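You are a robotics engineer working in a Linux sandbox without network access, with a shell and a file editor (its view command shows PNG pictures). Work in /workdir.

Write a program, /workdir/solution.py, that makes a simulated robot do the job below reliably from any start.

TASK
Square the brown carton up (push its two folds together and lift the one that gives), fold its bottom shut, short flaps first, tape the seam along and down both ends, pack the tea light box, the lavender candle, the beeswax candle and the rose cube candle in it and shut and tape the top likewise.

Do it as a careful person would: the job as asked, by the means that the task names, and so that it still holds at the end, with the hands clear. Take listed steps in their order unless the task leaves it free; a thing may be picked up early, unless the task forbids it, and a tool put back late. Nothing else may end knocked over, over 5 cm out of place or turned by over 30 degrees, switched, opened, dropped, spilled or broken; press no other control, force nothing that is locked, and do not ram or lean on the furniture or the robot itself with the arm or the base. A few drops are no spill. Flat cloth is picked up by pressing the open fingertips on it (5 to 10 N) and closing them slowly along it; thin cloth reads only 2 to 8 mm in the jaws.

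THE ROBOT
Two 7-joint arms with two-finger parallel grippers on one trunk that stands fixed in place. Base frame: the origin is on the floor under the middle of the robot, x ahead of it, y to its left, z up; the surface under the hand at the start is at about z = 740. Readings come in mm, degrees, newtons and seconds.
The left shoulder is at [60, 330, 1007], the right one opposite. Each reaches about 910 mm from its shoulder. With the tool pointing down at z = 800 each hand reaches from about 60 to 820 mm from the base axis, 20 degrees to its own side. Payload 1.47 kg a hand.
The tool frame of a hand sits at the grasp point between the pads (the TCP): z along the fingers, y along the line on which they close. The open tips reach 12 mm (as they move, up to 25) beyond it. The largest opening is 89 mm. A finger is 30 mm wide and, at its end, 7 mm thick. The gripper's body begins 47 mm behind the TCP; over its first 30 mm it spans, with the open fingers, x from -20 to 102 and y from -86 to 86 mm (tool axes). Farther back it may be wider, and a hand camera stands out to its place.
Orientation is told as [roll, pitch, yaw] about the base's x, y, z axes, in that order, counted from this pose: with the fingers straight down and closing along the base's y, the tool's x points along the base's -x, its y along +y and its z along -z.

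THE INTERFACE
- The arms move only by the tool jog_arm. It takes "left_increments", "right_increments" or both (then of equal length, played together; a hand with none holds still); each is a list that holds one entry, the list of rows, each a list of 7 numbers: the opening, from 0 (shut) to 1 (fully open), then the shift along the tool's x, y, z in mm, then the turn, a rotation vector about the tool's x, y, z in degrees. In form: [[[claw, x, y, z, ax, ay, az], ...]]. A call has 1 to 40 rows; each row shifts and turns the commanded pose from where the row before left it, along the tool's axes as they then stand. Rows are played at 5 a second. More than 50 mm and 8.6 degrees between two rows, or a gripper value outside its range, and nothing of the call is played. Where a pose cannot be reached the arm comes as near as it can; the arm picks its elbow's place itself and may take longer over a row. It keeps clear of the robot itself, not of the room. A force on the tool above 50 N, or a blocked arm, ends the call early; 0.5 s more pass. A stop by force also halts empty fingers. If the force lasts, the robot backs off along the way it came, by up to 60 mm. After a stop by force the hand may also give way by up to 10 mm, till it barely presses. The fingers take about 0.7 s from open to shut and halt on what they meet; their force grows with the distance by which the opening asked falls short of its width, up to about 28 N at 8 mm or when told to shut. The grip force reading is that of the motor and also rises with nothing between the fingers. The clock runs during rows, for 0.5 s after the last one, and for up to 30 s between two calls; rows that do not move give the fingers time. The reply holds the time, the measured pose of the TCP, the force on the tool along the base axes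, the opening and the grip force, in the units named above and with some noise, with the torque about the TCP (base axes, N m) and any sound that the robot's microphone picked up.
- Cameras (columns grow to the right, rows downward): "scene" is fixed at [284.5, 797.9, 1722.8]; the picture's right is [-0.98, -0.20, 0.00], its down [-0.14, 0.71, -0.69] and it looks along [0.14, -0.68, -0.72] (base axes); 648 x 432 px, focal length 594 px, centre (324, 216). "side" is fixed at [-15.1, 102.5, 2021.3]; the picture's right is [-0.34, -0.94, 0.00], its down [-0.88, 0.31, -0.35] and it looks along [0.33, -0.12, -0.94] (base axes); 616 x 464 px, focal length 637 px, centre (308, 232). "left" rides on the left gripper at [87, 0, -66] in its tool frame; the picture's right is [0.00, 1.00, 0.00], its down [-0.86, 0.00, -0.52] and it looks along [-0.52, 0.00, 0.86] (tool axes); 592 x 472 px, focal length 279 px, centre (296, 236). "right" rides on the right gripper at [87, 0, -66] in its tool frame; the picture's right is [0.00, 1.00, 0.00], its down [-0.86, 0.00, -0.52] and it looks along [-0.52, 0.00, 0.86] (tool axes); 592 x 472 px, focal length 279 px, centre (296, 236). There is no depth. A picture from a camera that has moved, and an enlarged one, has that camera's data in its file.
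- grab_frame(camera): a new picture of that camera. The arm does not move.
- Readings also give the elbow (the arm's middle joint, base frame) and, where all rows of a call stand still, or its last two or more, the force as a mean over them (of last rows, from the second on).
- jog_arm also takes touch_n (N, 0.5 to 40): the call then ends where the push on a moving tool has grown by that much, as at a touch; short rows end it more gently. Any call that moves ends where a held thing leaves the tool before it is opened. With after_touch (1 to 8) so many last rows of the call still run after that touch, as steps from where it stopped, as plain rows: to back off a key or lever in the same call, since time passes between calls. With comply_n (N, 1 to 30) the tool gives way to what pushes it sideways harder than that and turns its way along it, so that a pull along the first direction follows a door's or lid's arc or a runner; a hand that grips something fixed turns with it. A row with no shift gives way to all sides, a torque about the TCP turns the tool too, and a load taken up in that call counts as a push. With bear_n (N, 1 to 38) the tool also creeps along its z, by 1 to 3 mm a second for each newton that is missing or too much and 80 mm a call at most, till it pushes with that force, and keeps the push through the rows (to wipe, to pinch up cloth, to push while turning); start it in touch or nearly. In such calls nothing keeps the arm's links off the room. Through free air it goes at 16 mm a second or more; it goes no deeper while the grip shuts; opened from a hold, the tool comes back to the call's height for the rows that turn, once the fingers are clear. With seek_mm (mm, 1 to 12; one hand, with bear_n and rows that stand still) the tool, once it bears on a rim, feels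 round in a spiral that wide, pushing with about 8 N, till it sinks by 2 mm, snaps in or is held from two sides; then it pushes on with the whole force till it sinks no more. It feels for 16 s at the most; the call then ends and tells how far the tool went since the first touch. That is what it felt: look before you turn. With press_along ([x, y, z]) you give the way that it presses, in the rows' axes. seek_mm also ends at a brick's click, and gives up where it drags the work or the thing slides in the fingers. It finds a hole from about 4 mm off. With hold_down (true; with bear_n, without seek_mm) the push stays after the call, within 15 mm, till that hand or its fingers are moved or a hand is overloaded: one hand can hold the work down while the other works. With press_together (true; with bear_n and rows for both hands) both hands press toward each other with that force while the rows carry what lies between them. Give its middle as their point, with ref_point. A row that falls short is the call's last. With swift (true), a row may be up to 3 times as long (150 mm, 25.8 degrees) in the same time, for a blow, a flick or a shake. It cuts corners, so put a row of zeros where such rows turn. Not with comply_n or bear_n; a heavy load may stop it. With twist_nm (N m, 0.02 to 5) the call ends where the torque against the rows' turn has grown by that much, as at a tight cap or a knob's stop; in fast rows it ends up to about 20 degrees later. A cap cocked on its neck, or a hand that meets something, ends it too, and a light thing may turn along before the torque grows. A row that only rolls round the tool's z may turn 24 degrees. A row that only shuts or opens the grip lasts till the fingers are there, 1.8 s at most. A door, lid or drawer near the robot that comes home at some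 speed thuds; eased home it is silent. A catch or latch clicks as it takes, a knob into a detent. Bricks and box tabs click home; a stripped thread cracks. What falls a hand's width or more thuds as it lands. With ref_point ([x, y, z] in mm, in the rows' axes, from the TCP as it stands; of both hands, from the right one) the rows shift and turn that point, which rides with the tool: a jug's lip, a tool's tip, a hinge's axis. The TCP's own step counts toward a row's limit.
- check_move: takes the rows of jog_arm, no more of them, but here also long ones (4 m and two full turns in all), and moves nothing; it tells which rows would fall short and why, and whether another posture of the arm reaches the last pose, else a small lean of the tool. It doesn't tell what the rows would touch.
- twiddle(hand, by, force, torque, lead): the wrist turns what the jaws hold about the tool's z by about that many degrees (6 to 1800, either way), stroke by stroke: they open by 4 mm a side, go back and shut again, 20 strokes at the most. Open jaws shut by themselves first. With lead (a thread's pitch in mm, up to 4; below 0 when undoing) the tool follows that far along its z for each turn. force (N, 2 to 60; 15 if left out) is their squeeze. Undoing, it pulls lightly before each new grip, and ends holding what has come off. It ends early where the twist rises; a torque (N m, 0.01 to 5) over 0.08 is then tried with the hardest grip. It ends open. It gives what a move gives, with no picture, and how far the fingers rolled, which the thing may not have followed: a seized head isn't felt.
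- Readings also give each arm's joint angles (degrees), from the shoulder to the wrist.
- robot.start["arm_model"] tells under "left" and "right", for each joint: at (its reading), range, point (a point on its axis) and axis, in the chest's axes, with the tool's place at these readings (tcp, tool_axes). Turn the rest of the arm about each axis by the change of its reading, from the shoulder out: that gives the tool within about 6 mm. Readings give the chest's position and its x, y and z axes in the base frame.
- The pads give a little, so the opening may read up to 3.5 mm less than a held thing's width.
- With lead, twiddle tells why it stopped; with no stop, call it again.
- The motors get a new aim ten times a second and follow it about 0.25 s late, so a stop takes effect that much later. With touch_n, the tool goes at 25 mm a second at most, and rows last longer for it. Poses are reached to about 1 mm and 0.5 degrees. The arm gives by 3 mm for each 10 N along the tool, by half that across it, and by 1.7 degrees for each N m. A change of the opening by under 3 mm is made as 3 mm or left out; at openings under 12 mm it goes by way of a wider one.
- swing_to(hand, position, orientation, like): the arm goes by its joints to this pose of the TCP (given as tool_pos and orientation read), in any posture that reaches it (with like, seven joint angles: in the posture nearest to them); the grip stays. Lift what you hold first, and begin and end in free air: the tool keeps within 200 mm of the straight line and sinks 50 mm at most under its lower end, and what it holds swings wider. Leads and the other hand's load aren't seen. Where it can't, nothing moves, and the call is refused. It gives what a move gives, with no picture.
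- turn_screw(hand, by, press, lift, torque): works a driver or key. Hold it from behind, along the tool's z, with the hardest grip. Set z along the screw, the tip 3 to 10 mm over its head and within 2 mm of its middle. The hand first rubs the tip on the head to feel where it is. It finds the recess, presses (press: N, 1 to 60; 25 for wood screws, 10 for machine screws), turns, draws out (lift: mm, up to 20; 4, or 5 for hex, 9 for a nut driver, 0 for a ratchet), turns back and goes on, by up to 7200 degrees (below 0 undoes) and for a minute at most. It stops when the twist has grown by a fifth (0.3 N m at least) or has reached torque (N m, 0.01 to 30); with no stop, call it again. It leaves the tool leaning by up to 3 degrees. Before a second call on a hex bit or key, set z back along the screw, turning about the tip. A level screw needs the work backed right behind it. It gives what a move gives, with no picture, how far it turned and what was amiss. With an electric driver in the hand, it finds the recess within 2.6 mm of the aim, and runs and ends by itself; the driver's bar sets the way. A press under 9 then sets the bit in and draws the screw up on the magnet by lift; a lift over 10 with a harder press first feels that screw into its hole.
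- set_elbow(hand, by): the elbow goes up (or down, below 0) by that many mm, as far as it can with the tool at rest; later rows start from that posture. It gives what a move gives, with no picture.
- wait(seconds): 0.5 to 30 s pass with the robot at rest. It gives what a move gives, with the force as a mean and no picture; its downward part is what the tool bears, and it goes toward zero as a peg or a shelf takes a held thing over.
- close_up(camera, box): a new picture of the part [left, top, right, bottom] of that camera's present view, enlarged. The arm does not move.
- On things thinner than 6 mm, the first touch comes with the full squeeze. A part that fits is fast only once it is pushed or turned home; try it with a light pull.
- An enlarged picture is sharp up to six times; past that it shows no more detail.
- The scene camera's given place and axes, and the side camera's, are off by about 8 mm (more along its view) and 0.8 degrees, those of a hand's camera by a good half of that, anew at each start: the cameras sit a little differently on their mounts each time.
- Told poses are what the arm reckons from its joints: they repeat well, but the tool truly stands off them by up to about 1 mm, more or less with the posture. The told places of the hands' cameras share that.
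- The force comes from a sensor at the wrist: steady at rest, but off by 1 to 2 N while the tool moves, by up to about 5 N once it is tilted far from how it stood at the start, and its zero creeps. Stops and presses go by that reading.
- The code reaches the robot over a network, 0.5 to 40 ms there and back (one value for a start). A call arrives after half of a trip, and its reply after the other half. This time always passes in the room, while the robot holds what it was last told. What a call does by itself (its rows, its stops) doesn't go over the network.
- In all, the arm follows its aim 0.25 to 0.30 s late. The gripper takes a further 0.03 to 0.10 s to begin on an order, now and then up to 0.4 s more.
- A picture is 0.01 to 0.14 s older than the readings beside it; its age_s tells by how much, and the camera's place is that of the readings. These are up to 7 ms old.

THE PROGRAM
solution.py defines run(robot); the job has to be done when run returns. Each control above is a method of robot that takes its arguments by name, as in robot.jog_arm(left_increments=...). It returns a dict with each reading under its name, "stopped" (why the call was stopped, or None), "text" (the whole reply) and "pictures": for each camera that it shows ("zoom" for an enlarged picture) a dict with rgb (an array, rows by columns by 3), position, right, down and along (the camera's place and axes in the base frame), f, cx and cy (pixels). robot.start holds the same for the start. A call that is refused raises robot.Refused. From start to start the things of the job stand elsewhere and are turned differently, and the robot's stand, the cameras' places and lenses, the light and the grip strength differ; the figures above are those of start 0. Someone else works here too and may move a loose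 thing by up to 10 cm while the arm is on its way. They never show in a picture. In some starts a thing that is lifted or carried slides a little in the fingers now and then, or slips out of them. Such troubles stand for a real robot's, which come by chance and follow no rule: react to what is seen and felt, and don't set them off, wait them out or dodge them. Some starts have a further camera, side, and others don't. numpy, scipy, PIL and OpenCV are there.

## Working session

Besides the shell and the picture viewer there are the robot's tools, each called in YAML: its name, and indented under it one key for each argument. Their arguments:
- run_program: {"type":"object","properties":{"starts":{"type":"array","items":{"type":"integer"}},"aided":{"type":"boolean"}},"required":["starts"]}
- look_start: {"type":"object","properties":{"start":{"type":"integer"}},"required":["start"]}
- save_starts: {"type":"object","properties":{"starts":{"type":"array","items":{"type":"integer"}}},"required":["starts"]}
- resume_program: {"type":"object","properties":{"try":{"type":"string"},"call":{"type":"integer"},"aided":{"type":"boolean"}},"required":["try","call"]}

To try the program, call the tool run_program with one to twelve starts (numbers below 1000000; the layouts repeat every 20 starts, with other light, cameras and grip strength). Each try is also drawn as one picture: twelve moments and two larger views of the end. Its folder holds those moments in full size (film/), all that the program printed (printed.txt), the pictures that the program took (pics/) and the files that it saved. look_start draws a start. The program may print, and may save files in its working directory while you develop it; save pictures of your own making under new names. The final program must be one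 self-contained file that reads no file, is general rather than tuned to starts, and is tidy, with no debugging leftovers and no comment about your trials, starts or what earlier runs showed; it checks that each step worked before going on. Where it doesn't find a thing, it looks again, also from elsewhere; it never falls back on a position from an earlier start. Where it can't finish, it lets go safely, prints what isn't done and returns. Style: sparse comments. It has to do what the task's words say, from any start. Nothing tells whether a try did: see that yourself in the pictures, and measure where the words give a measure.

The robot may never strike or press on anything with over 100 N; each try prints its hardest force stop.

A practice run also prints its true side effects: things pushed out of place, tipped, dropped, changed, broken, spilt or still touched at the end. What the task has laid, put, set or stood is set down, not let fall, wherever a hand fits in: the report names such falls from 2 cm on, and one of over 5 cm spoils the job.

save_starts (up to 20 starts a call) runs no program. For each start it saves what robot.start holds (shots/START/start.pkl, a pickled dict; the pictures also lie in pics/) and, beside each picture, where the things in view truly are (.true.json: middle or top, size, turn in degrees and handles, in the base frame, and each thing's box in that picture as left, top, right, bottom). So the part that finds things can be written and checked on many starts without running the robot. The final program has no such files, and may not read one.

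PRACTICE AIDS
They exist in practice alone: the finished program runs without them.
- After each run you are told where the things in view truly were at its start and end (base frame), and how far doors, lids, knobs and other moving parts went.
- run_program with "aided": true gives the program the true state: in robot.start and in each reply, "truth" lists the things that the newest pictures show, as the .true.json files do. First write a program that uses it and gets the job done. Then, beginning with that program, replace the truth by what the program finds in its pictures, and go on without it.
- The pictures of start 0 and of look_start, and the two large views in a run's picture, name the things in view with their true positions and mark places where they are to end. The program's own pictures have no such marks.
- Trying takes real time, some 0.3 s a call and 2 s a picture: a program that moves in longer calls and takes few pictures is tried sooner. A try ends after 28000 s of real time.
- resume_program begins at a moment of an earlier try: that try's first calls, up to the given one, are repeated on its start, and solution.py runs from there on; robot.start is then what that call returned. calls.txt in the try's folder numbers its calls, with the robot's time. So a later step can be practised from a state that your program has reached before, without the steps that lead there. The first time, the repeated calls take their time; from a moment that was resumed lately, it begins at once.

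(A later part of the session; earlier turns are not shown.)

```bash
cd /workdir && ls src runs | head -80
```

```text
runs:
002_start0
003_start0
004_start7
005_start7
006_start7
007_start7
008_start3
009_start4
010_start4
011_start4
012_start4
013_start4
014_start4
015_start4
016_start4
017_start4
018_start4
019_start4
020_start4
021_start4
022_start4

src:
10_core.py
20_things.py
30_job.py
80_dev.py
base0.py
m1.py
t1.py
t2.py
t3.py
t4.py
t5.py
t6.py
t7.py
t8.py
tc.py
```

```bash
cd /workdir && cat src/10_core.py src/20_things.py src/30_job.py
```

```text
"""Set up a flat carton, tape its bottom, pack four goods into it and tape its top."""
import re

import cv2
import numpy as np
from scipy import ndimage
from scipy.optimize import least_squares, minimize
from scipy.spatial.transform import Rotation

X, Y, Z = np.eye(3)
DOWN = np.diag([-1.0, 1.0, -1.0])
HANDS = ("left", "right")
SIDE = {"left": 1.0, "right": -1.0}
SPAN = 89.0
TABLE = 740.0
HOME = {hand: (np.array([400, 330 * SIDE[hand], TABLE + 300]), np.diag([1.0, -1.0, -1.0])) for hand in HANDS}


class Trouble(Exception):
    """A step did not work out."""


# ---------------------------------------------------------------- geometry

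def vec(*values):
    return np.array(values, float)


def unit(v):
    return np.asarray(v, float) / np.linalg.norm(v)


def sin(degrees):
    return np.sin(np.radians(degrees))


def cos(degrees):
    return np.cos(np.radians(degrees))


def heading(v):
    return float(np.degrees(np.arctan2(v[1], v[0])))


def wrap(degrees, period=360.0):
    return (degrees + period / 2) % period - period / 2


def turn(axis, degrees):
    x, y, z = unit(axis)
    k = np.array([[0, -z, y], [z, 0, -x], [-y, x, 0]])
    return np.eye(3) + sin(degrees) * k + (1 - cos(degrees)) * k @ k


def rotvec(R):
    return Rotation.from_matrix(R).as_rotvec(degrees=True)


def from_rotvec(v):
    return Rotation.from_rotvec(v, degrees=True).as_matrix()


def tool_axes(z, x):
    z = unit(z)
    x = unit(x - z * (z @ x))
    return np.column_stack([x, np.cross(z, x), z])


def leaning(x, toward, tilt):
    """Tool axes of a hand that points down, its wrist leaning toward a level direction."""
    return tool_axes(-Z * cos(tilt) - toward * sin(tilt), x)


def level(degrees):
    return vec(cos(degrees), sin(degrees), 0)


def tip(opening):
    """How far the fingertips reach beyond the TCP."""
    return np.sqrt(55 ** 2 - (opening / 2 - 9) ** 2) - 30


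def against(point, normal, R, opening):
    """Pose and opening that set the fingertips on a surface."""
    stand_off = 15 * abs(normal @ R[:, 0]) + (opening / 2 + 7) * abs(normal @ R[:, 1])
    return point + normal * stand_off - R[:, 2] * tip(opening), R, opening


def lean_and_yaw(R):
    axis = np.cross(-Z, R[:, 2])
    lean = axis * np.degrees(np.arctan2(np.linalg.norm(axis), -R[2, 2])) / max(np.linalg.norm(axis), 1e-9)
    return lean, heading(from_rotvec(-lean) @ R[:, 0])


class Chain:
    """Kinematics of one arm."""

    def __init__(self, model, chest):
        self.at = np.array(model["at"])
        self.low, self.high = np.array(model["range"]).T
        self.points = np.array(model["point"]) + chest
        self.axes = np.array([unit(a) for a in model["axis"]])
        self.tcp = np.array(model["tcp"]) + chest
        self.tool = Rotation.from_matrix(np.array(model["tool_axes"]).T).as_matrix()

    def forward(self, q):
        R, t = np.eye(3), np.zeros(3)
        points, axes = [], []
        for point, axis, angle in zip(self.points, self.axes, q - self.at):
            points.append(R @ point + t)
            axes.append(R @ axis)
            step = turn(axis, angle)
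            t = t + R @ (point - step @ point)
            R = R @ step
        return R @ self.tcp + t, R @ self.tool, np.array(points), np.array(axes)

    def solve(self, p, R, seed, margin=6.0, steps=80):
        """Joint angles near the seed that reach the pose, or None."""
        q = np.array(seed, float)
        for i in range(steps):
            here, axes_now, points, axes = self.forward(q)
            error = np.r_[(p - here) / 300, np.radians(rotvec(R @ axes_now.T))]
            if np.linalg.norm(error) < 2e-3 and i > 8:
                return q
            J = np.vstack([np.cross(axes, here - points).T / 300, axes.T])
            stuck = (q <= self.low + margin) | (q >= self.high - margin)
            W = np.where(stuck, 0.05, 1.0)
            inverse = (J * W).T @ np.linalg.inv((J * W) @ J.T + 1e-3 * np.eye(6))
            pull = np.radians(seed - q) * (0.2 if i < steps // 3 else 0.0)
            step = np.degrees(inverse @ error + pull - inverse @ (J @ pull))
            step *= min(1.0, 25 / max(np.abs(step).max(), 1e-9))
            q = np.clip(q + step, self.low + margin, self.high - margin)
        return None


# ---------------------------------------------------------------- motion

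class Path:
    """Rows for one hand, as absolute poses and openings."""

    def __init__(self, hand, p, R, grip):
        self.hand, self.p, self.R, self.grip = hand, p, R, grip
        self.rows = []

    def row(self, p=None, R=None, opening=None):
        self.p = self.p if p is None else np.array(p, float)
        self.R = self.R if R is None else R
        self.grip = self.grip if opening is None else float(np.clip(opening / SPAN, 0, 1))
        self.rows.append((self.p, self.R, self.grip))
        return self

    def count(self, p, R, speed):
        angle = np.linalg.norm(rotvec(self.R.T @ R))
        return int(max(1, np.ceil(5 * np.linalg.norm(p - self.p) / speed), np.ceil(angle / 8)))

    def to(self, p=None, R=None, opening=None, speed=200.0, rows=None):
        p0, R0 = self.p, self.R
        p = p0 if p is None else np.array(p, float)
        R = R0 if R is None else R
        n = max(rows or 1, self.count(p, R, speed))
        v = rotvec(R0.T @ R)
        for f in np.arange(1, n + 1) / n:
            self.row(p0 + f * (p - p0), R0 @ from_rotvec(f * v), opening)
        return self

    def by(self, shift, **options):
        return self.to(self.p + shift, **options)

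    def over(self, p, R, opening=None, floor=lambda p: 0.0, speed=220.0):
        """Travel no lower than floor(place), turning the way that keeps the wrist off its stop."""
        p0, shoulder = self.p, vec(60, 330 * SIDE[self.hand], 0)
        (lean0, yaw0), (lean1, yaw1) = lean_and_yaw(self.R), lean_and_yaw(R)
        yaw0, yaw1 = (heading(q - shoulder) + wrap(yaw - heading(q - shoulder)) for q, yaw in ((p0, yaw0), (p, yaw1)))
        angle = abs(yaw1 - yaw0) + np.linalg.norm(lean1 - lean0)
        n = int(max(5 * np.linalg.norm(p - p0) / speed, angle / 8)) + 1
        for f in np.linspace(0, 1, n + 1):
            q = p0 + f * (p - p0)
            q[2] = max(q[2], floor(q))
            axes = from_rotvec(lean0 + f * (lean1 - lean0)) @ tool_axes(-Z, level(yaw0 + f * (yaw1 - yaw0)))
            self.to(q, axes, opening if f else None, speed)
        return self.to(p, speed=speed)

    def rest(self, rows, opening=None):
        for _ in range(rows):
            self.row(opening=opening)
        return self


class Body:
    """The robot, with the poses last commanded to its hands."""

    def __init__(self, robot, model):
        self.robot = robot
        self.last = robot.start
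        chest = np.array(self.last["chest position"])
        self.chain = {h: Chain(model[h], chest) for h in HANDS}
        self.zero = {h: np.zeros(3) for h in HANDS}
        self.aim = {h: self.pose(h) for h in HANDS}
        self.grip = {h: min(1.0, self.opening(h) / SPAN) for h in HANDS}

    def pose(self, hand):
        R = Rotation.from_euler("xyz", self.last[hand + "_orientation"], degrees=True).as_matrix()
        return np.array(self.last[hand + "_tool_pos"]), R @ DOWN

    def force(self, hand):
        return np.array(self.last[hand + "_wrist_force"]) - self.zero[hand]

    def opening(self, hand):
        return self.last[hand + "_opening"]

    def joints(self, hand):
        return np.array(self.last[hand + "_joint angles"])

    def wait(self, seconds=0.5):
        self.last = self.robot.wait(seconds=seconds)

    def tare(self, *hands):
        """With these hands in free air: zero their force readings and take up their poses."""
        self.wait()
        for hand in hands:
            self.zero[hand] = np.array(self.last[hand + "_wrist_force"])
            self.aim[hand] = self.pose(hand)

    def unloaded(self, hand):
        p, R = self.pose(hand)
        return p - vec(0.5, 0.7, 0.4) * self.force(hand), R

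    def path(self, hand):
        return Path(hand, *self.aim[hand], self.grip[hand])

    def play(self, *paths, **options):
        """Play paths together; returns why they were cut short, or None."""
        total = max(len(path.rows) for path in paths)
        for path in paths:
            path.rest(total - len(path.rows))
        self.played = 0
        while self.played < total:
            increments = {}
            for path in paths:
                (p0, R0), rows = self.aim[path.hand], []
                for p, R, grip in path.rows[self.played:self.played + 40]:
                    rows.append([float(v) for v in (grip, *(R0.T @ (p - p0)), *rotvec(R0.T @ R))])
                    p0, R0, self.grip[path.hand] = p, R, grip
                self.aim[path.hand] = p0, R0
                increments[path.hand + "_increments"] = [rows]
            self.last = self.robot.jog_arm(**increments, **options)
            stopped = self.last["stopped"]
            row = re.search(r"row (\d+)", stopped or "")
            self.played += int(row.group(1)) if row else len(rows)
            if not stopped and any(self.astray(path.hand) for path in paths):
                self.wait()
                if any(self.astray(path.hand) for path in paths):
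                    stopped = "fell short"
            if stopped:
                self.wait()
                for hand in HANDS:
                    if hand + "_increments" in increments or hand + " hand" in stopped:
                        self.aim[hand] = self.unloaded(hand)
                return stopped
        return None

    def push(self, *paths):
        """Like play, for hands that grip nothing: a contact that ends is no reason to stop."""
        while True:
            stopped = self.play(*paths)
            if not stopped or "left the tool" not in stopped:
                return stopped
            done = min(self.played, len(paths[0].rows) - 1)
            for path in paths:
                p, R, grip = path.rows[done]
                path.rows = self.path(path.hand).to(p, R, grip * SPAN, rows=3).rows + path.rows[done + 1:]

    def astray(self, hand):
        (p, R), (p0, R0) = self.unloaded(hand), self.aim[hand]
        return np.linalg.norm(p - p0) > 5 + 0.5 * np.linalg.norm(self.force(hand)) or np.linalg.norm(rotvec(R0.T @ R)) > 4 + 0.2 * np.linalg.norm(self.force(hand))

    def swing(self, hand, p, R, like):
        angles = Rotation.from_matrix(R @ DOWN).as_euler("xyz", degrees=True)
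        self.last = self.robot.swing_to(hand=hand, position=[float(v) for v in p],
                                        orientation=angles.tolist(), like=[float(v) for v in like])
        self.tare(hand)

    def unwind(self, *hands):
        """Bring these arms into their home posture."""
        for hand in hands:
            posture = self.chain[hand].solve(*HOME[hand], vec(0, -20, 0, 120, 0, 80, 0))
            if np.abs(self.joints(hand) - posture).max() > 12:
                self.swing(hand, *HOME[hand], posture)


# ---------------------------------------------------------------- things

CARD, LONG, SHORT, DEEP, FLAP = 3.5, 95.0, 65.0, 50.75, 65.3


class Thing:
    """Where something stands on the table."""

    def __init__(self, p, yaw):
        self.p, self.yaw = vec(p[0], p[1], TABLE), float(yaw)
        self.u, self.v = level(yaw), level(yaw + 90)

    def at(self, u, v, z=0.0):
        return self.p + self.u * u + self.v * v + Z * z


# ---------------------------------------------------------------- the job

class Job:
    def __init__(self, body, eyes):
        self.body, self.eyes = body, eyes
        self.things = eyes.things
        self.height = 12.0

    def floor(self, p):
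        """Lowest safe height of a travelling TCP."""
        gap = np.linalg.norm((p - self.things["carton"].p)[:2]) - 230
        return TABLE + max(110.0, self.height + 55 - 2 * max(gap, 0))

    def move(self, *paths, **options):
        stopped = self.body.play(*paths, **options)
        if stopped:
            raise Trouble(stopped)

    def push(self, *paths):
        stopped = self.body.push(*paths)
        if stopped:
            raise Trouble(stopped)

    def travel(self, hand, p, R, opening=None):
        return self.body.path(hand).over(p, R, opening, self.floor)

    def both(self, *stages, speed=60.0):
        """Move both hands in step through stages, each a function of the hand."""
        paths = [self.body.path(hand) for hand in HANDS]
        for stage in stages:
            goals = [stage(hand) for hand in HANDS]
            rows = max(path.count(*goal[:2], speed) for path, goal in zip(paths, goals))
            for path, goal in zip(paths, goals):
                path.to(*goal, speed=speed, rows=rows)
        self.push(*[path.rest(2) for path in paths])

    def gather(self, stage):
        self.push(*[self.travel(hand, *stage(hand)).rest(2) for hand in HANDS])
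        self.body.tare(*HANDS)

    def park(self, *hands):
        self.push(*[self.travel(hand, *HOME[hand]) for hand in hands])
        self.body.unwind(*hands)

    def feel_table(self, hand):
        """Lower the fingertips onto the table; returns the height that it reads for them."""
        body = self.body
        start = body.aim[hand][0]
        if not body.play(body.path(hand).by(-Z * 14, speed=5), touch_n=2.0):
            raise Trouble("the table is not felt")
        p, R = body.pose(hand)
        low = p[2] - against(np.zeros(3), Z, R, body.opening(hand))[0][2]
        self.push(body.path(hand).to(start, speed=30).rest(1))
        body.tare(hand)
        return low

    # ------------------------------------------------------------ squaring

    def square(self, key=0.0):
        body, flat = self.body, self.things["carton"]
        u, opening = flat.u, 0.0
        fold = flat.p - u * (LONG + SHORT)

        def slide(angle):
            return u * np.interp(angle, [25, 80], [0, 80])

        def edge(point, out, tilt):
            R = leaning(flat.v, out, tilt)
            return point + 7 * (out * cos(tilt) - Z * sin(tilt)) - R[:, 2] * tip(0), R, 0.0

        def stop(angle):
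            tilt = np.clip(angle - 48, 0, 50)
            return edge(fold + slide(angle) - u * CARD * sin(angle) + Z * (1.5 + 14 * sin(tilt)), -u, tilt)

        def lifter(angle):
            hinge = fold + slide(angle) + u * 2 * LONG + Z * (CARD + 0.6)
            return edge(hinge + 2 * SHORT * (u * cos(angle) + Z * sin(angle)), u, 6)

        def beside(gap, rise):
            def stage(hand):
                p, R, _ = stop(2) if hand == "left" else lifter(2)
                return p - u * SIDE[hand] * gap + Z * rise[hand], R, opening
            return stage

        self.gather(beside(7, {"left": 70, "right": 70}))
        self.both(beside(7, {"left": 5, "right": 1}))
        body.tare(*HANDS)
        rise = {hand: self.feel_table(hand) - TABLE for hand in HANDS}
        rise["right"] += key
        self.both(beside(7, rise), beside(-4, rise), speed=15)
        note(body, f"folds {rise}")
        slack = {hand: body.pose(hand)[0] - beside(0, rise)(hand)[0] for hand in HANDS}
        if abs((slack["right"] - slack["left"]) @ u) > 5:
            raise Trouble("the folds are not felt")
        marks = {"left": stop, "right": lifter}
        fold = fold + u * (slack["left"] @ u)

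        def swing(start, end, force, hands=HANDS):
            """Lead the lifted fold round its hinge, keeping a thrust along the rising wall."""
            along = u * cos(start) + Z * sin(start)
            extra = (force - body.force("right") @ along) * np.interp(start, [20, 80], [0.55, 0.3])
            extra = {"left": u * extra * cos(start), "right": -along * extra}
            paths = [body.path(hand) for hand in hands]
            for path in paths:
                ahead = path.p - marks[path.hand](start)[0]
                for f in np.linspace(0.2, 1, 5):
                    p, R, _ = marks[path.hand](start + f * (end - start))
                    path.row(p + ahead + f * extra[path.hand], R)
            self.push(*[path.rest(2) for path in paths])
            note(body, f"sq {end:.0f} Fr={body.force('right') @ (u * cos(end) + Z * sin(end)):.1f} z={body.pose('right')[0][2]:.1f}")

        for step in ((2, 2, 22), (2, 8, 22), (8, 14, 18), (14, 22, 13), (22, 30, 10)):
            swing(*step)
        for angle in range(30, 90, 10):
            swing(angle, angle + 10, 9)
        summit = body.pose("right")[0][2]
        swing(90, 101, 9)
        self.push(body.path("left").by(-u * 12, speed=15).by(-u * 110 + Z * 90))
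        for step in ((101, 109, 6), (109, 116, 5)):
            swing(*step, ["right"])
        reached = 91 + np.degrees(np.arccos(1 - max(summit - body.pose("right")[0][2], 0) / (2 * SHORT)))
        last = 116 + np.clip(127 - reached, 0, 25)
        swing(116, last, 4, ["right"])
        path = body.path("right")
        ahead = path.p - lifter(last)[0]
        for back in range(3, 40, 3):
            path.row(lifter(last - back)[0] + ahead + Z * back / 10)
        self.push(path.by(Z * 50))
        note(body, "squared")
        self.things["carton"] = Thing(fold + slide(90) + u * LONG, flat.yaw)
        self.height = 2 * (SHORT + CARD)

    # ------------------------------------------------------------ handling the box with both hands

    def handle(self, goal, heights, pitches):
        """Take the box between its end walls, turn it about its length and set it down at the goal."""
        body, box = self.body, self.things["carton"]
        opening = 60.0

        def hold(f, height, gap):
            u = level(box.yaw + f * (goal.yaw - box.yaw))
            middle = box.p + f * (goal.p - box.p) + Z * height
            pitch = turn(u, pitches[0] + f * (pitches[1] - pitches[0]))

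            def stage(hand):
                out, tilt = -u * SIDE[hand], {"left": 50, "right": 24}[hand]
                point = middle + out * (LONG + CARD + gap) - pitch @ Z * 15 * sin(tilt)
                return against(point, out, pitch @ leaning(u, out, tilt), opening)
            return stage

        self.gather(hold(0, heights[0], 25))
        gap = -1.5
        for _ in range(4):
            self.both(hold(0, heights[0], gap), speed=25)
            squeeze = (body.force("right") - body.force("left")) @ box.u / 2
            note(body, f"squeeze {gap:.1f} {squeeze:.1f}")
            if squeeze > 5:
                break
            gap -= min(2.5, 0.45 * (7 - squeeze))
        else:
            raise Trouble("the carton is not felt between the hands")
        top = 185.0 if pitches[0] != pitches[1] else heights[0] + 75
        steps = int(max(abs(pitches[1] - pitches[0]) / 5, abs(goal.yaw - box.yaw) / 4, 2))
        self.both(*[hold(f, top, gap) for f in np.linspace(0, 1, steps + 1)], hold(1, heights[1] + 12, gap), speed=80)
        note(body, "turned")
        self.both(hold(1, heights[1] - 0.5, gap), speed=20)
        note(body, "down")
        self.both(hold(1, heights[1], 3), speed=10)
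        self.both(hold(1, heights[1], 25))
        self.things["carton"] = goal
        note(body, "free")

    # ------------------------------------------------------------ flaps

    def fold_short(self, rim):
        box = self.things["carton"]

        def press(angle, gap=0.0):
            def stage(hand):
                out = -box.u * SIDE[hand]
                normal = out * cos(angle) + Z * sin(angle)
                point = box.p + out * LONG + Z * (rim - 4) + 42 * (Z * cos(angle) - out * sin(angle))
                opening = np.interp(angle, [20, 60], [56, 16])
                return against(point + normal * (CARD + gap), normal, leaning(box.u, out, 22), opening)
            return stage

        self.gather(press(0, 28))
        self.both(*[press(a) for a in (0, 5, 10, 15)], speed=25)
        note(self.body, "short 15")
        self.both(*[press(a) for a in range(20, 136, 5)])
        note(self.body, "short 135")
        self.both(*[press(a) for a in range(125, 40, -10)], press(45, 30))
        note(self.body, "short free")

    def long_flaps(self, rim, angle, gap=0.0):
        """Closed fingertips on the outer faces of both long flaps."""
        box = self.things["carton"]

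        def stage(hand):
            out = box.v * SIDE[hand]
            normal = out * cos(angle) + Z * sin(angle)
            point = box.p + out * SHORT + Z * rim + np.interp(angle, [0, 70], [50, 42]) * (Z * cos(angle) - out * sin(angle))
            return against(point + normal * (CARD + gap), normal, leaning(box.u, out, 32), 0.0)
        return stage

    def fold_long(self, rim):
        self.gather(self.long_flaps(rim, 0, 25))
        self.both(*[self.long_flaps(rim, a) for a in (0, 5, 10, 15)], speed=25)
        note(self.body, "long 15")
        self.both(*[self.long_flaps(rim, a) for a in range(20, 81, 5)])
        note(self.body, "long 80")
        self.both(*[self.long_flaps(rim, a) for a in range(70, 10, -10)], self.long_flaps(rim, 20, 30))
        note(self.body, "long free")

    def bear(self, hand, direction, force, give):
        """Creep along a direction until the hand presses with that force."""
        body = self.body
        for _ in range(6):
            missing = force + body.force(hand) @ direction
            if abs(missing) < 0.12 * force:
                return
            self.push(body.path(hand).by(direction * np.clip(missing * give, -5, 5), speed=12).rest(2))
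        raise Trouble("the carton does not bear the hand")

    def hold_shut(self, rim):
        body, box = self.body, self.things["carton"]
        R = leaning(box.u, -box.u, 30)

        def press(angle, gap=0.0):
            opening = min(SPAN, 2 * (SHORT - 48 * sin(angle) + CARD * cos(angle)))
            return against(box.p - box.u * 50 + Z * (rim + 48 * cos(angle) + CARD * sin(angle) + gap), Z, R, opening)

        self.push(self.travel("left", *press(30, 30)).rest(2))
        body.tare("left")
        path = body.path("left")
        for angle in range(30, 91, 4):
            path.to(*press(angle), speed=50)
        self.push(path.by(-Z * 3).rest(2))
        self.bear("left", -Z, 17, 0.35)
        note(body, "held")
```

```bash
cd /workdir && cat src/80_dev.py src/m1.py src/tc.py src/t1.py build.py p.sh
```

```text
# ---------------------------------------------------------------- DEV
import pickle
from PIL import Image
np.set_printoptions(precision=1, suppress=True, linewidth=220)
_n=[0]
def save(rep,name):
    _n[0]+=1
    for c,p in rep['pictures'].items():
        Image.fromarray(p['rgb']).save(f'd{_n[0]:02d}_{name}.png')
    pickle.dump(rep,open(f'd{_n[0]:02d}_{name}.pkl','wb'))
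def _proj(p,P):
    d=np.asarray(P,float)-p['position']; z=d@p['along']
    return np.array([p['cx']+p['f']*(d@p['right'])/z,p['cy']+p['f']*(d@p['down'])/z]),z
_cams={}
def zoom(b,cam,P,size,name):
    if cam in HANDS or cam not in _cams: _cams[cam]=b.robot.grab_frame(camera=cam)['pictures'][cam]
    p=_cams[cam]
    (u,v),z=_proj(p,P); H,W=p['rgb'].shape[:2]; w=min(W,size*p['f']/z); h=w*H/W
    u=np.clip(u,w/2,W-w/2); v=np.clip(v,h/2,H-h/2)
    r=b.robot.close_up(camera=cam,box=[int(u-w/2),int(v-h/2),int(u+w/2),int(v+h/2)]); save(r,name+'_'+cam); return r
def snap(b,cam,name):
    r=b.robot.grab_frame(camera=cam); save(r,name+'_'+cam); return r
def tr(b,rep=None):
    return {t['name']:t for t in (rep or b.last).get('truth',[])}
def state(b,rep=None):
    t=tr(b,rep); s=''
    if 'brown carton' in t:
        c=t['brown carton']; s+=f"C{[int(v) for v in c['centre']]} y{c['yaw']:.0f} t{c['tilt']} "
    for n,v in sorted(t.items()):
        if n.startswith('brown carton ') and 'now' in v:
            w=n.split()[2:]
            if w[1]=='wall' or abs(v['now'])>0.6: s+=w[0][0].upper()+w[1][0]+f"={v['now']:.0f} "
    return s
def log(b,tag,hands=HANDS):
    s=f"{b.last['time']:6.1f} {tag}: "
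    for h in hands: s+=f"{h[0]} {b.pose(h)[0]} F{b.force(h)} o{b.opening(h):.1f} | "
    print(s+state(b))
import base64
_rec=[]
_play=Body.play
def _logged(self,*paths,**k):
    s=_play(self,*paths,**k)
    if s and 'as was asked' not in s: print('   STOP',s[:110])
    elif s: pass
    elif not k:
        for p in paths:
            h=p.hand
            if len(p.rows)>2 and np.allclose(p.rows[-1][0],p.rows[-3][0]): _rec.append((h,self.aim[h],self.pose(h),self.force(h),self.last[h+'_wrist_torque'],self.joints(h)))
        pickle.dump(_rec,open('rec.pkl','wb'))
    return s
Body.play=_logged
def end(b):
    b.wait(); log(b,'END'); print(' '*1500)
def note(b,tag):
    s=f"{b.last['time']:5.0f} {tag}: "
    for h in HANDS:
        c=b.chain[h]; q=b.joints(h); m=np.minimum(q-c.low,c.high-q)
        s+=f"{h[0]}F{b.force(h)} J{m.argmin()+1}:{m.min():.0f} "
    print(s+state(b))
class TrueEyes:
    def __init__(s,b):
        s.b=b; s.things={}; s.update()
    def update(s):
        T=tr(s.b)
        for n,k in (('tea','tea light box'),('lavender','lavender candle'),('beeswax','beeswax candle'),('rose','rose cube candle')):
            if k in T: s.things[n]=Thing(T[k]['centre'],T[k]['yaw'])
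        if 'red tape gun' in T:
            g=T['red tape gun']; t=Thing(g['centre'],g['yaw']); s.things['gun']=Thing(t.at(-93.3,-16.8),g['yaw'])
        if 'brown carton' in T:
            c=T['brown carton']; t=Thing(c['centre'],wrap(c['yaw']+80,180)-80)
            if T.get('brown carton left wall',{'now':0})['now']<10 and c['centre'][2]<745: t=Thing(t.at(65,0),t.yaw)
            elif c['centre'][2]>760:
                k=T.get('brown carton inside'); t=Thing(k['top'],t.yaw)
            s.things['carton']=t
def run(robot):
    b=Body(robot,MODEL); j=Job(b,TrueEyes(b))
    try:
        b.unwind(*HANDS)
        j.square()
        W=Thing((465,-75),-40)
        j.handle(W,(68.5,68.5),(0,0))
        j.handle(W,(68.5,116),(58,-32)); j.height=232
        j.fold_short(166.7); j.fold_long(166.7); j.park('right'); j.hold_shut(166.7)
    except Exception as e:
        import traceback; print('TROUBLE',repr(e),[(f.name,f.lineno) for f in traceback.extract_tb(e.__traceback__)])
    end(b)
def tip(o): return np.sqrt(55**2-(o/2-9)**2)-30
def side_pose(h,P,u,tilt=0,pitch=0,d=0,O=60):
    out=-u*SIDE[h]
    R=turn(u,pitch)@tool_axes(-out*sin(tilt)-Z*cos(tilt),out*cos(tilt)-Z*sin(tilt))
    return P-R@vec(-15,0,tip(O)-d),R
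def corners(b):
    T=tr(b); c=T['brown carton']; u=vec(cos(c['yaw']),sin(c['yaw']),0); v=np.cross(Z,u)
    th=[T[k]['now'] for k in ('brown carton left wall','brown carton right wall') if k in T]
    th=th[0] if th else 180-T['brown carton back wall']['now']
    A=vec(*c['centre'])+1.75*v-95*u; e=130*(u*cos(th)+v*sin(th))
    return A,A+190*u,A+190*u+e,A+e
def frame(b):
    A,B,C,D=corners(b); M=(A+C)/2; u=unit(B-A); return vec(M[0],M[1],0),u,np.cross(Z,u)
def gun_axes(d,beta):
    gx=-Z*cos(beta)-d*sin(beta); gy=-d*cos(beta)+Z*sin(beta); return np.column_stack([gx,gy,np.cross(gx,gy)])
GR=tool_axes(vec(sin(30),0,-cos(30)),X); GP=vec(48,0,0); ROLLER=vec(235,-30,0)
def gun_pose(P,d,beta):
    G=gun_axes(d,beta); return P+G@(GP-ROLLER),G@GR
def gun_err(b):
    g=tr(b).get('red tape gun')
    if not g: return 'unseen'
    p,R=b.pose('right'); G=R@GR.T
    return f"{G.T@(vec(*g['centre'])-p)+GP} {[G.T@(vec(*h)-p)+GP for h in g.get('handles',[])]}"
def tapes(b):
    for n,t in tr(b).items():
        if 'tape' in n and 'gun' not in n: print('   ',t)
    for l in b.last['text'].split('\n'):
        if 'sound' in l or 'hear' in l or 'microphone' in l: print('   ',l[:200])
def gunner(b,M,d,roller=vec(235,-30,-9)):
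    global ROLLER
    ROLLER=roller; h='right'; v=np.cross(d,Z)
    def go(a,z,be,speed=30,**k):
        s=b.play(b.path(h).to(*gun_pose(M+d*a+Z*z,d,be),speed=speed).rest(2),**k)
        p,R=b.pose(h); P=p+R@GR.T@(ROLLER-GP)-M; F=b.force(h)
        print(f'{a} {z} {be}: at {P@d:.1f} {P[2]:.1f} F {F@d:.1f} {F[2]:.1f} {F@v:.1f} o{b.opening(h):.1f} L{b.force("left")}',state(b)[:60],b.last.get('heard','')); tapes(b)
    return go
def tip(o): return np.sqrt(55**2-(o/2-9)**2)-30
def side_pose(h,P,u,tilt=0,pitch=0,d=0,O=60):
    out=-u*SIDE[h]
    R=turn(u,pitch)@tool_axes(-out*sin(tilt)-Z*cos(tilt),out*cos(tilt)-Z*sin(tilt))
    return P-R@vec(-15,0,tip(O)-d),R
def run(robot):
    b=Body(robot,MODEL); T=tr(b)
    c=T['brown carton']; u=vec(cos(c['yaw']),sin(c['yaw']),0); C=vec(*c['centre'][:2],740)
    O=60
    pose=lambda h,P,tilt,d=0: side_pose(h,P,u,tilt,0,d)
    L=C-95*u; Rf=C+225*u
    for h,P in (('left',L),('right',Rf)):
        p,R=pose(h,P+Z*260,0)
        q=b.chain[h].solve(p,R,vec(20,0,0,100,0,70,120))
        b.swing(h,p,R,q)
    b.play(*[b.path(h).to(*pose(h,P+Z*25,0),opening=O).rest(3) for h,P in (('left',L-8*u),('right',Rf+8*u))])
    b.tare(*HANDS); log(b,'above')
    H=C+95*u+Z*3.5
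    def at(th,dl,d):
        tl=np.clip((th-55)*0.7,0,28)
        sh=u*np.clip((th-40)*1.5,0,50)
        return pose('left',L+sh+u*(dl-3.5*sin(th))+Z*(1.5+30*sin(tl)),tl),pose('right',H+sh+130*(u*cos(th)+Z*sin(th))+u*((3.5*sin(th) if d>0 else 0)-dl),6,d)
    def sweep(a0,a1,n=8):
        pl,pr=b.path('left'),b.path('right')
        for a in np.linspace(a0,a1,n+1)[1:]:
            l,r=at(*a); pl.row(*l); pr.row(*r)
        s=b.push(pl.rest(2),pr); log(b,f'th {a1[0]} D={np.linalg.norm(edge("right")-edge("left")):.1f}')
    def edge(h):
        p,R=b.pose(h); return p+R@vec(-15,0,tip(O))
    a0=(2,-2,-0.7)
    l,r=at(*a0); b.play(b.path('left').to(*l,speed=30).rest(2),b.path('right').to(*r,speed=30))
    for th,F,d in [(2,22,-0.7),(8,22,-0.7),(14,16,-0.7),(22,10,-0.5),(32,7,-0.3),(40,5,0)]:
        a1=(th,0.72*F,d); sweep(a0,a1); a0=a1
    a1=(40,0,0); sweep(a0,a1,3)
    a0=(33,-1,10); l,r=at(*a0)
    b.push(b.path('left').to(*l),b.path('right').by(u*6-Z*3).to(*r).rest(3)); log(b,'regrip')
    for th,F,d in [(45,3.5,12),(60,2,15),(75,1,18),(93,0.5,20)]:
        a1=(th,0.72*F,d); sweep(a0,a1); a0=a1
    M=C+50*u+Z*68.5
    O=76
    def hold(h,M,pitch,gap): return side_pose(h,M-u*SIDE[h]*(98.5+gap),u,22,pitch,0,O)
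    b.push(b.path('left').by(-u*12).to(*hold('left',M,45,12),opening=O).to(*hold('left',M,45,1),speed=20).rest(2)); log(b,'left set')
    b.push(b.path('right').to(*hold('right',M,45,1),opening=O,speed=30).rest(2)); log(b,'right set')
    b.push(*[b.path(h).to(*hold(h,M,45,-5),speed=10).rest(2) for h in HANDS]); log(b,'pressed')
    snap(b,'side','pressed')
    b.push(*[b.path(h).to(*hold(h,M+Z*80,45,-5),speed=60).rest(2) for h in HANDS]); log(b,'lifted')
    P=[b.path(h) for h in HANDS]
    for a in np.linspace(45,-45,19)[1:]:
        for p in P: p.row(*hold(p.hand,M+Z*80,a,-5))
    b.push(P[0].rest(2),P[1]); log(b,'turned'); print(b.joints('left'),b.joints('right'))
    M2=M+Z*(117-68.5)
    b.push(*[b.path(h).to(*hold(h,M2,-45,-5),speed=30).rest(2) for h in HANDS]); log(b,'down')
    b.push(*[b.path(h).to(*hold(h,M2-Z*2,-45,-5),speed=30).rest(2) for h in HANDS]); log(b,'down')
    snap(b,'side','down')
    b.push(*[b.path(h).to(*hold(h,M2-Z*2,-45,30),speed=20).rest(2) for h in HANDS]); log(b,'free')
    b.push(*[b.path(h).to(*hold(h,M2+Z*120,0,90)).rest(2) for h in HANDS]); log(b,'away')
    zoom(b,'side',M2,450,'stand')
    b.wait(10); log(b,'10s'); print(b.last['truth'])
    end(b)
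import sys,glob,pickle
parts=sorted(glob.glob('src/[1-7]*.py'))
s=''.join(open(f).read() for f in parts)
if len(sys.argv)>1:
    m=pickle.load(open('shots/0/start.pkl','rb'))['arm_model']
    s+=open('src/80_dev.py').read()+f'\nMODEL={m!r}\n'+''.join(open(f).read() for f in sys.argv[1:])
open('solution.py','w').write(s)
compile(s,'solution.py','exec')
R=$(ls -d /workdir/runs/*|tail -1); echo $R; cat $R/printed.txt | sed 's/  */ /g;s/\[ /[/g' | cut -c1-${1:-200}
```

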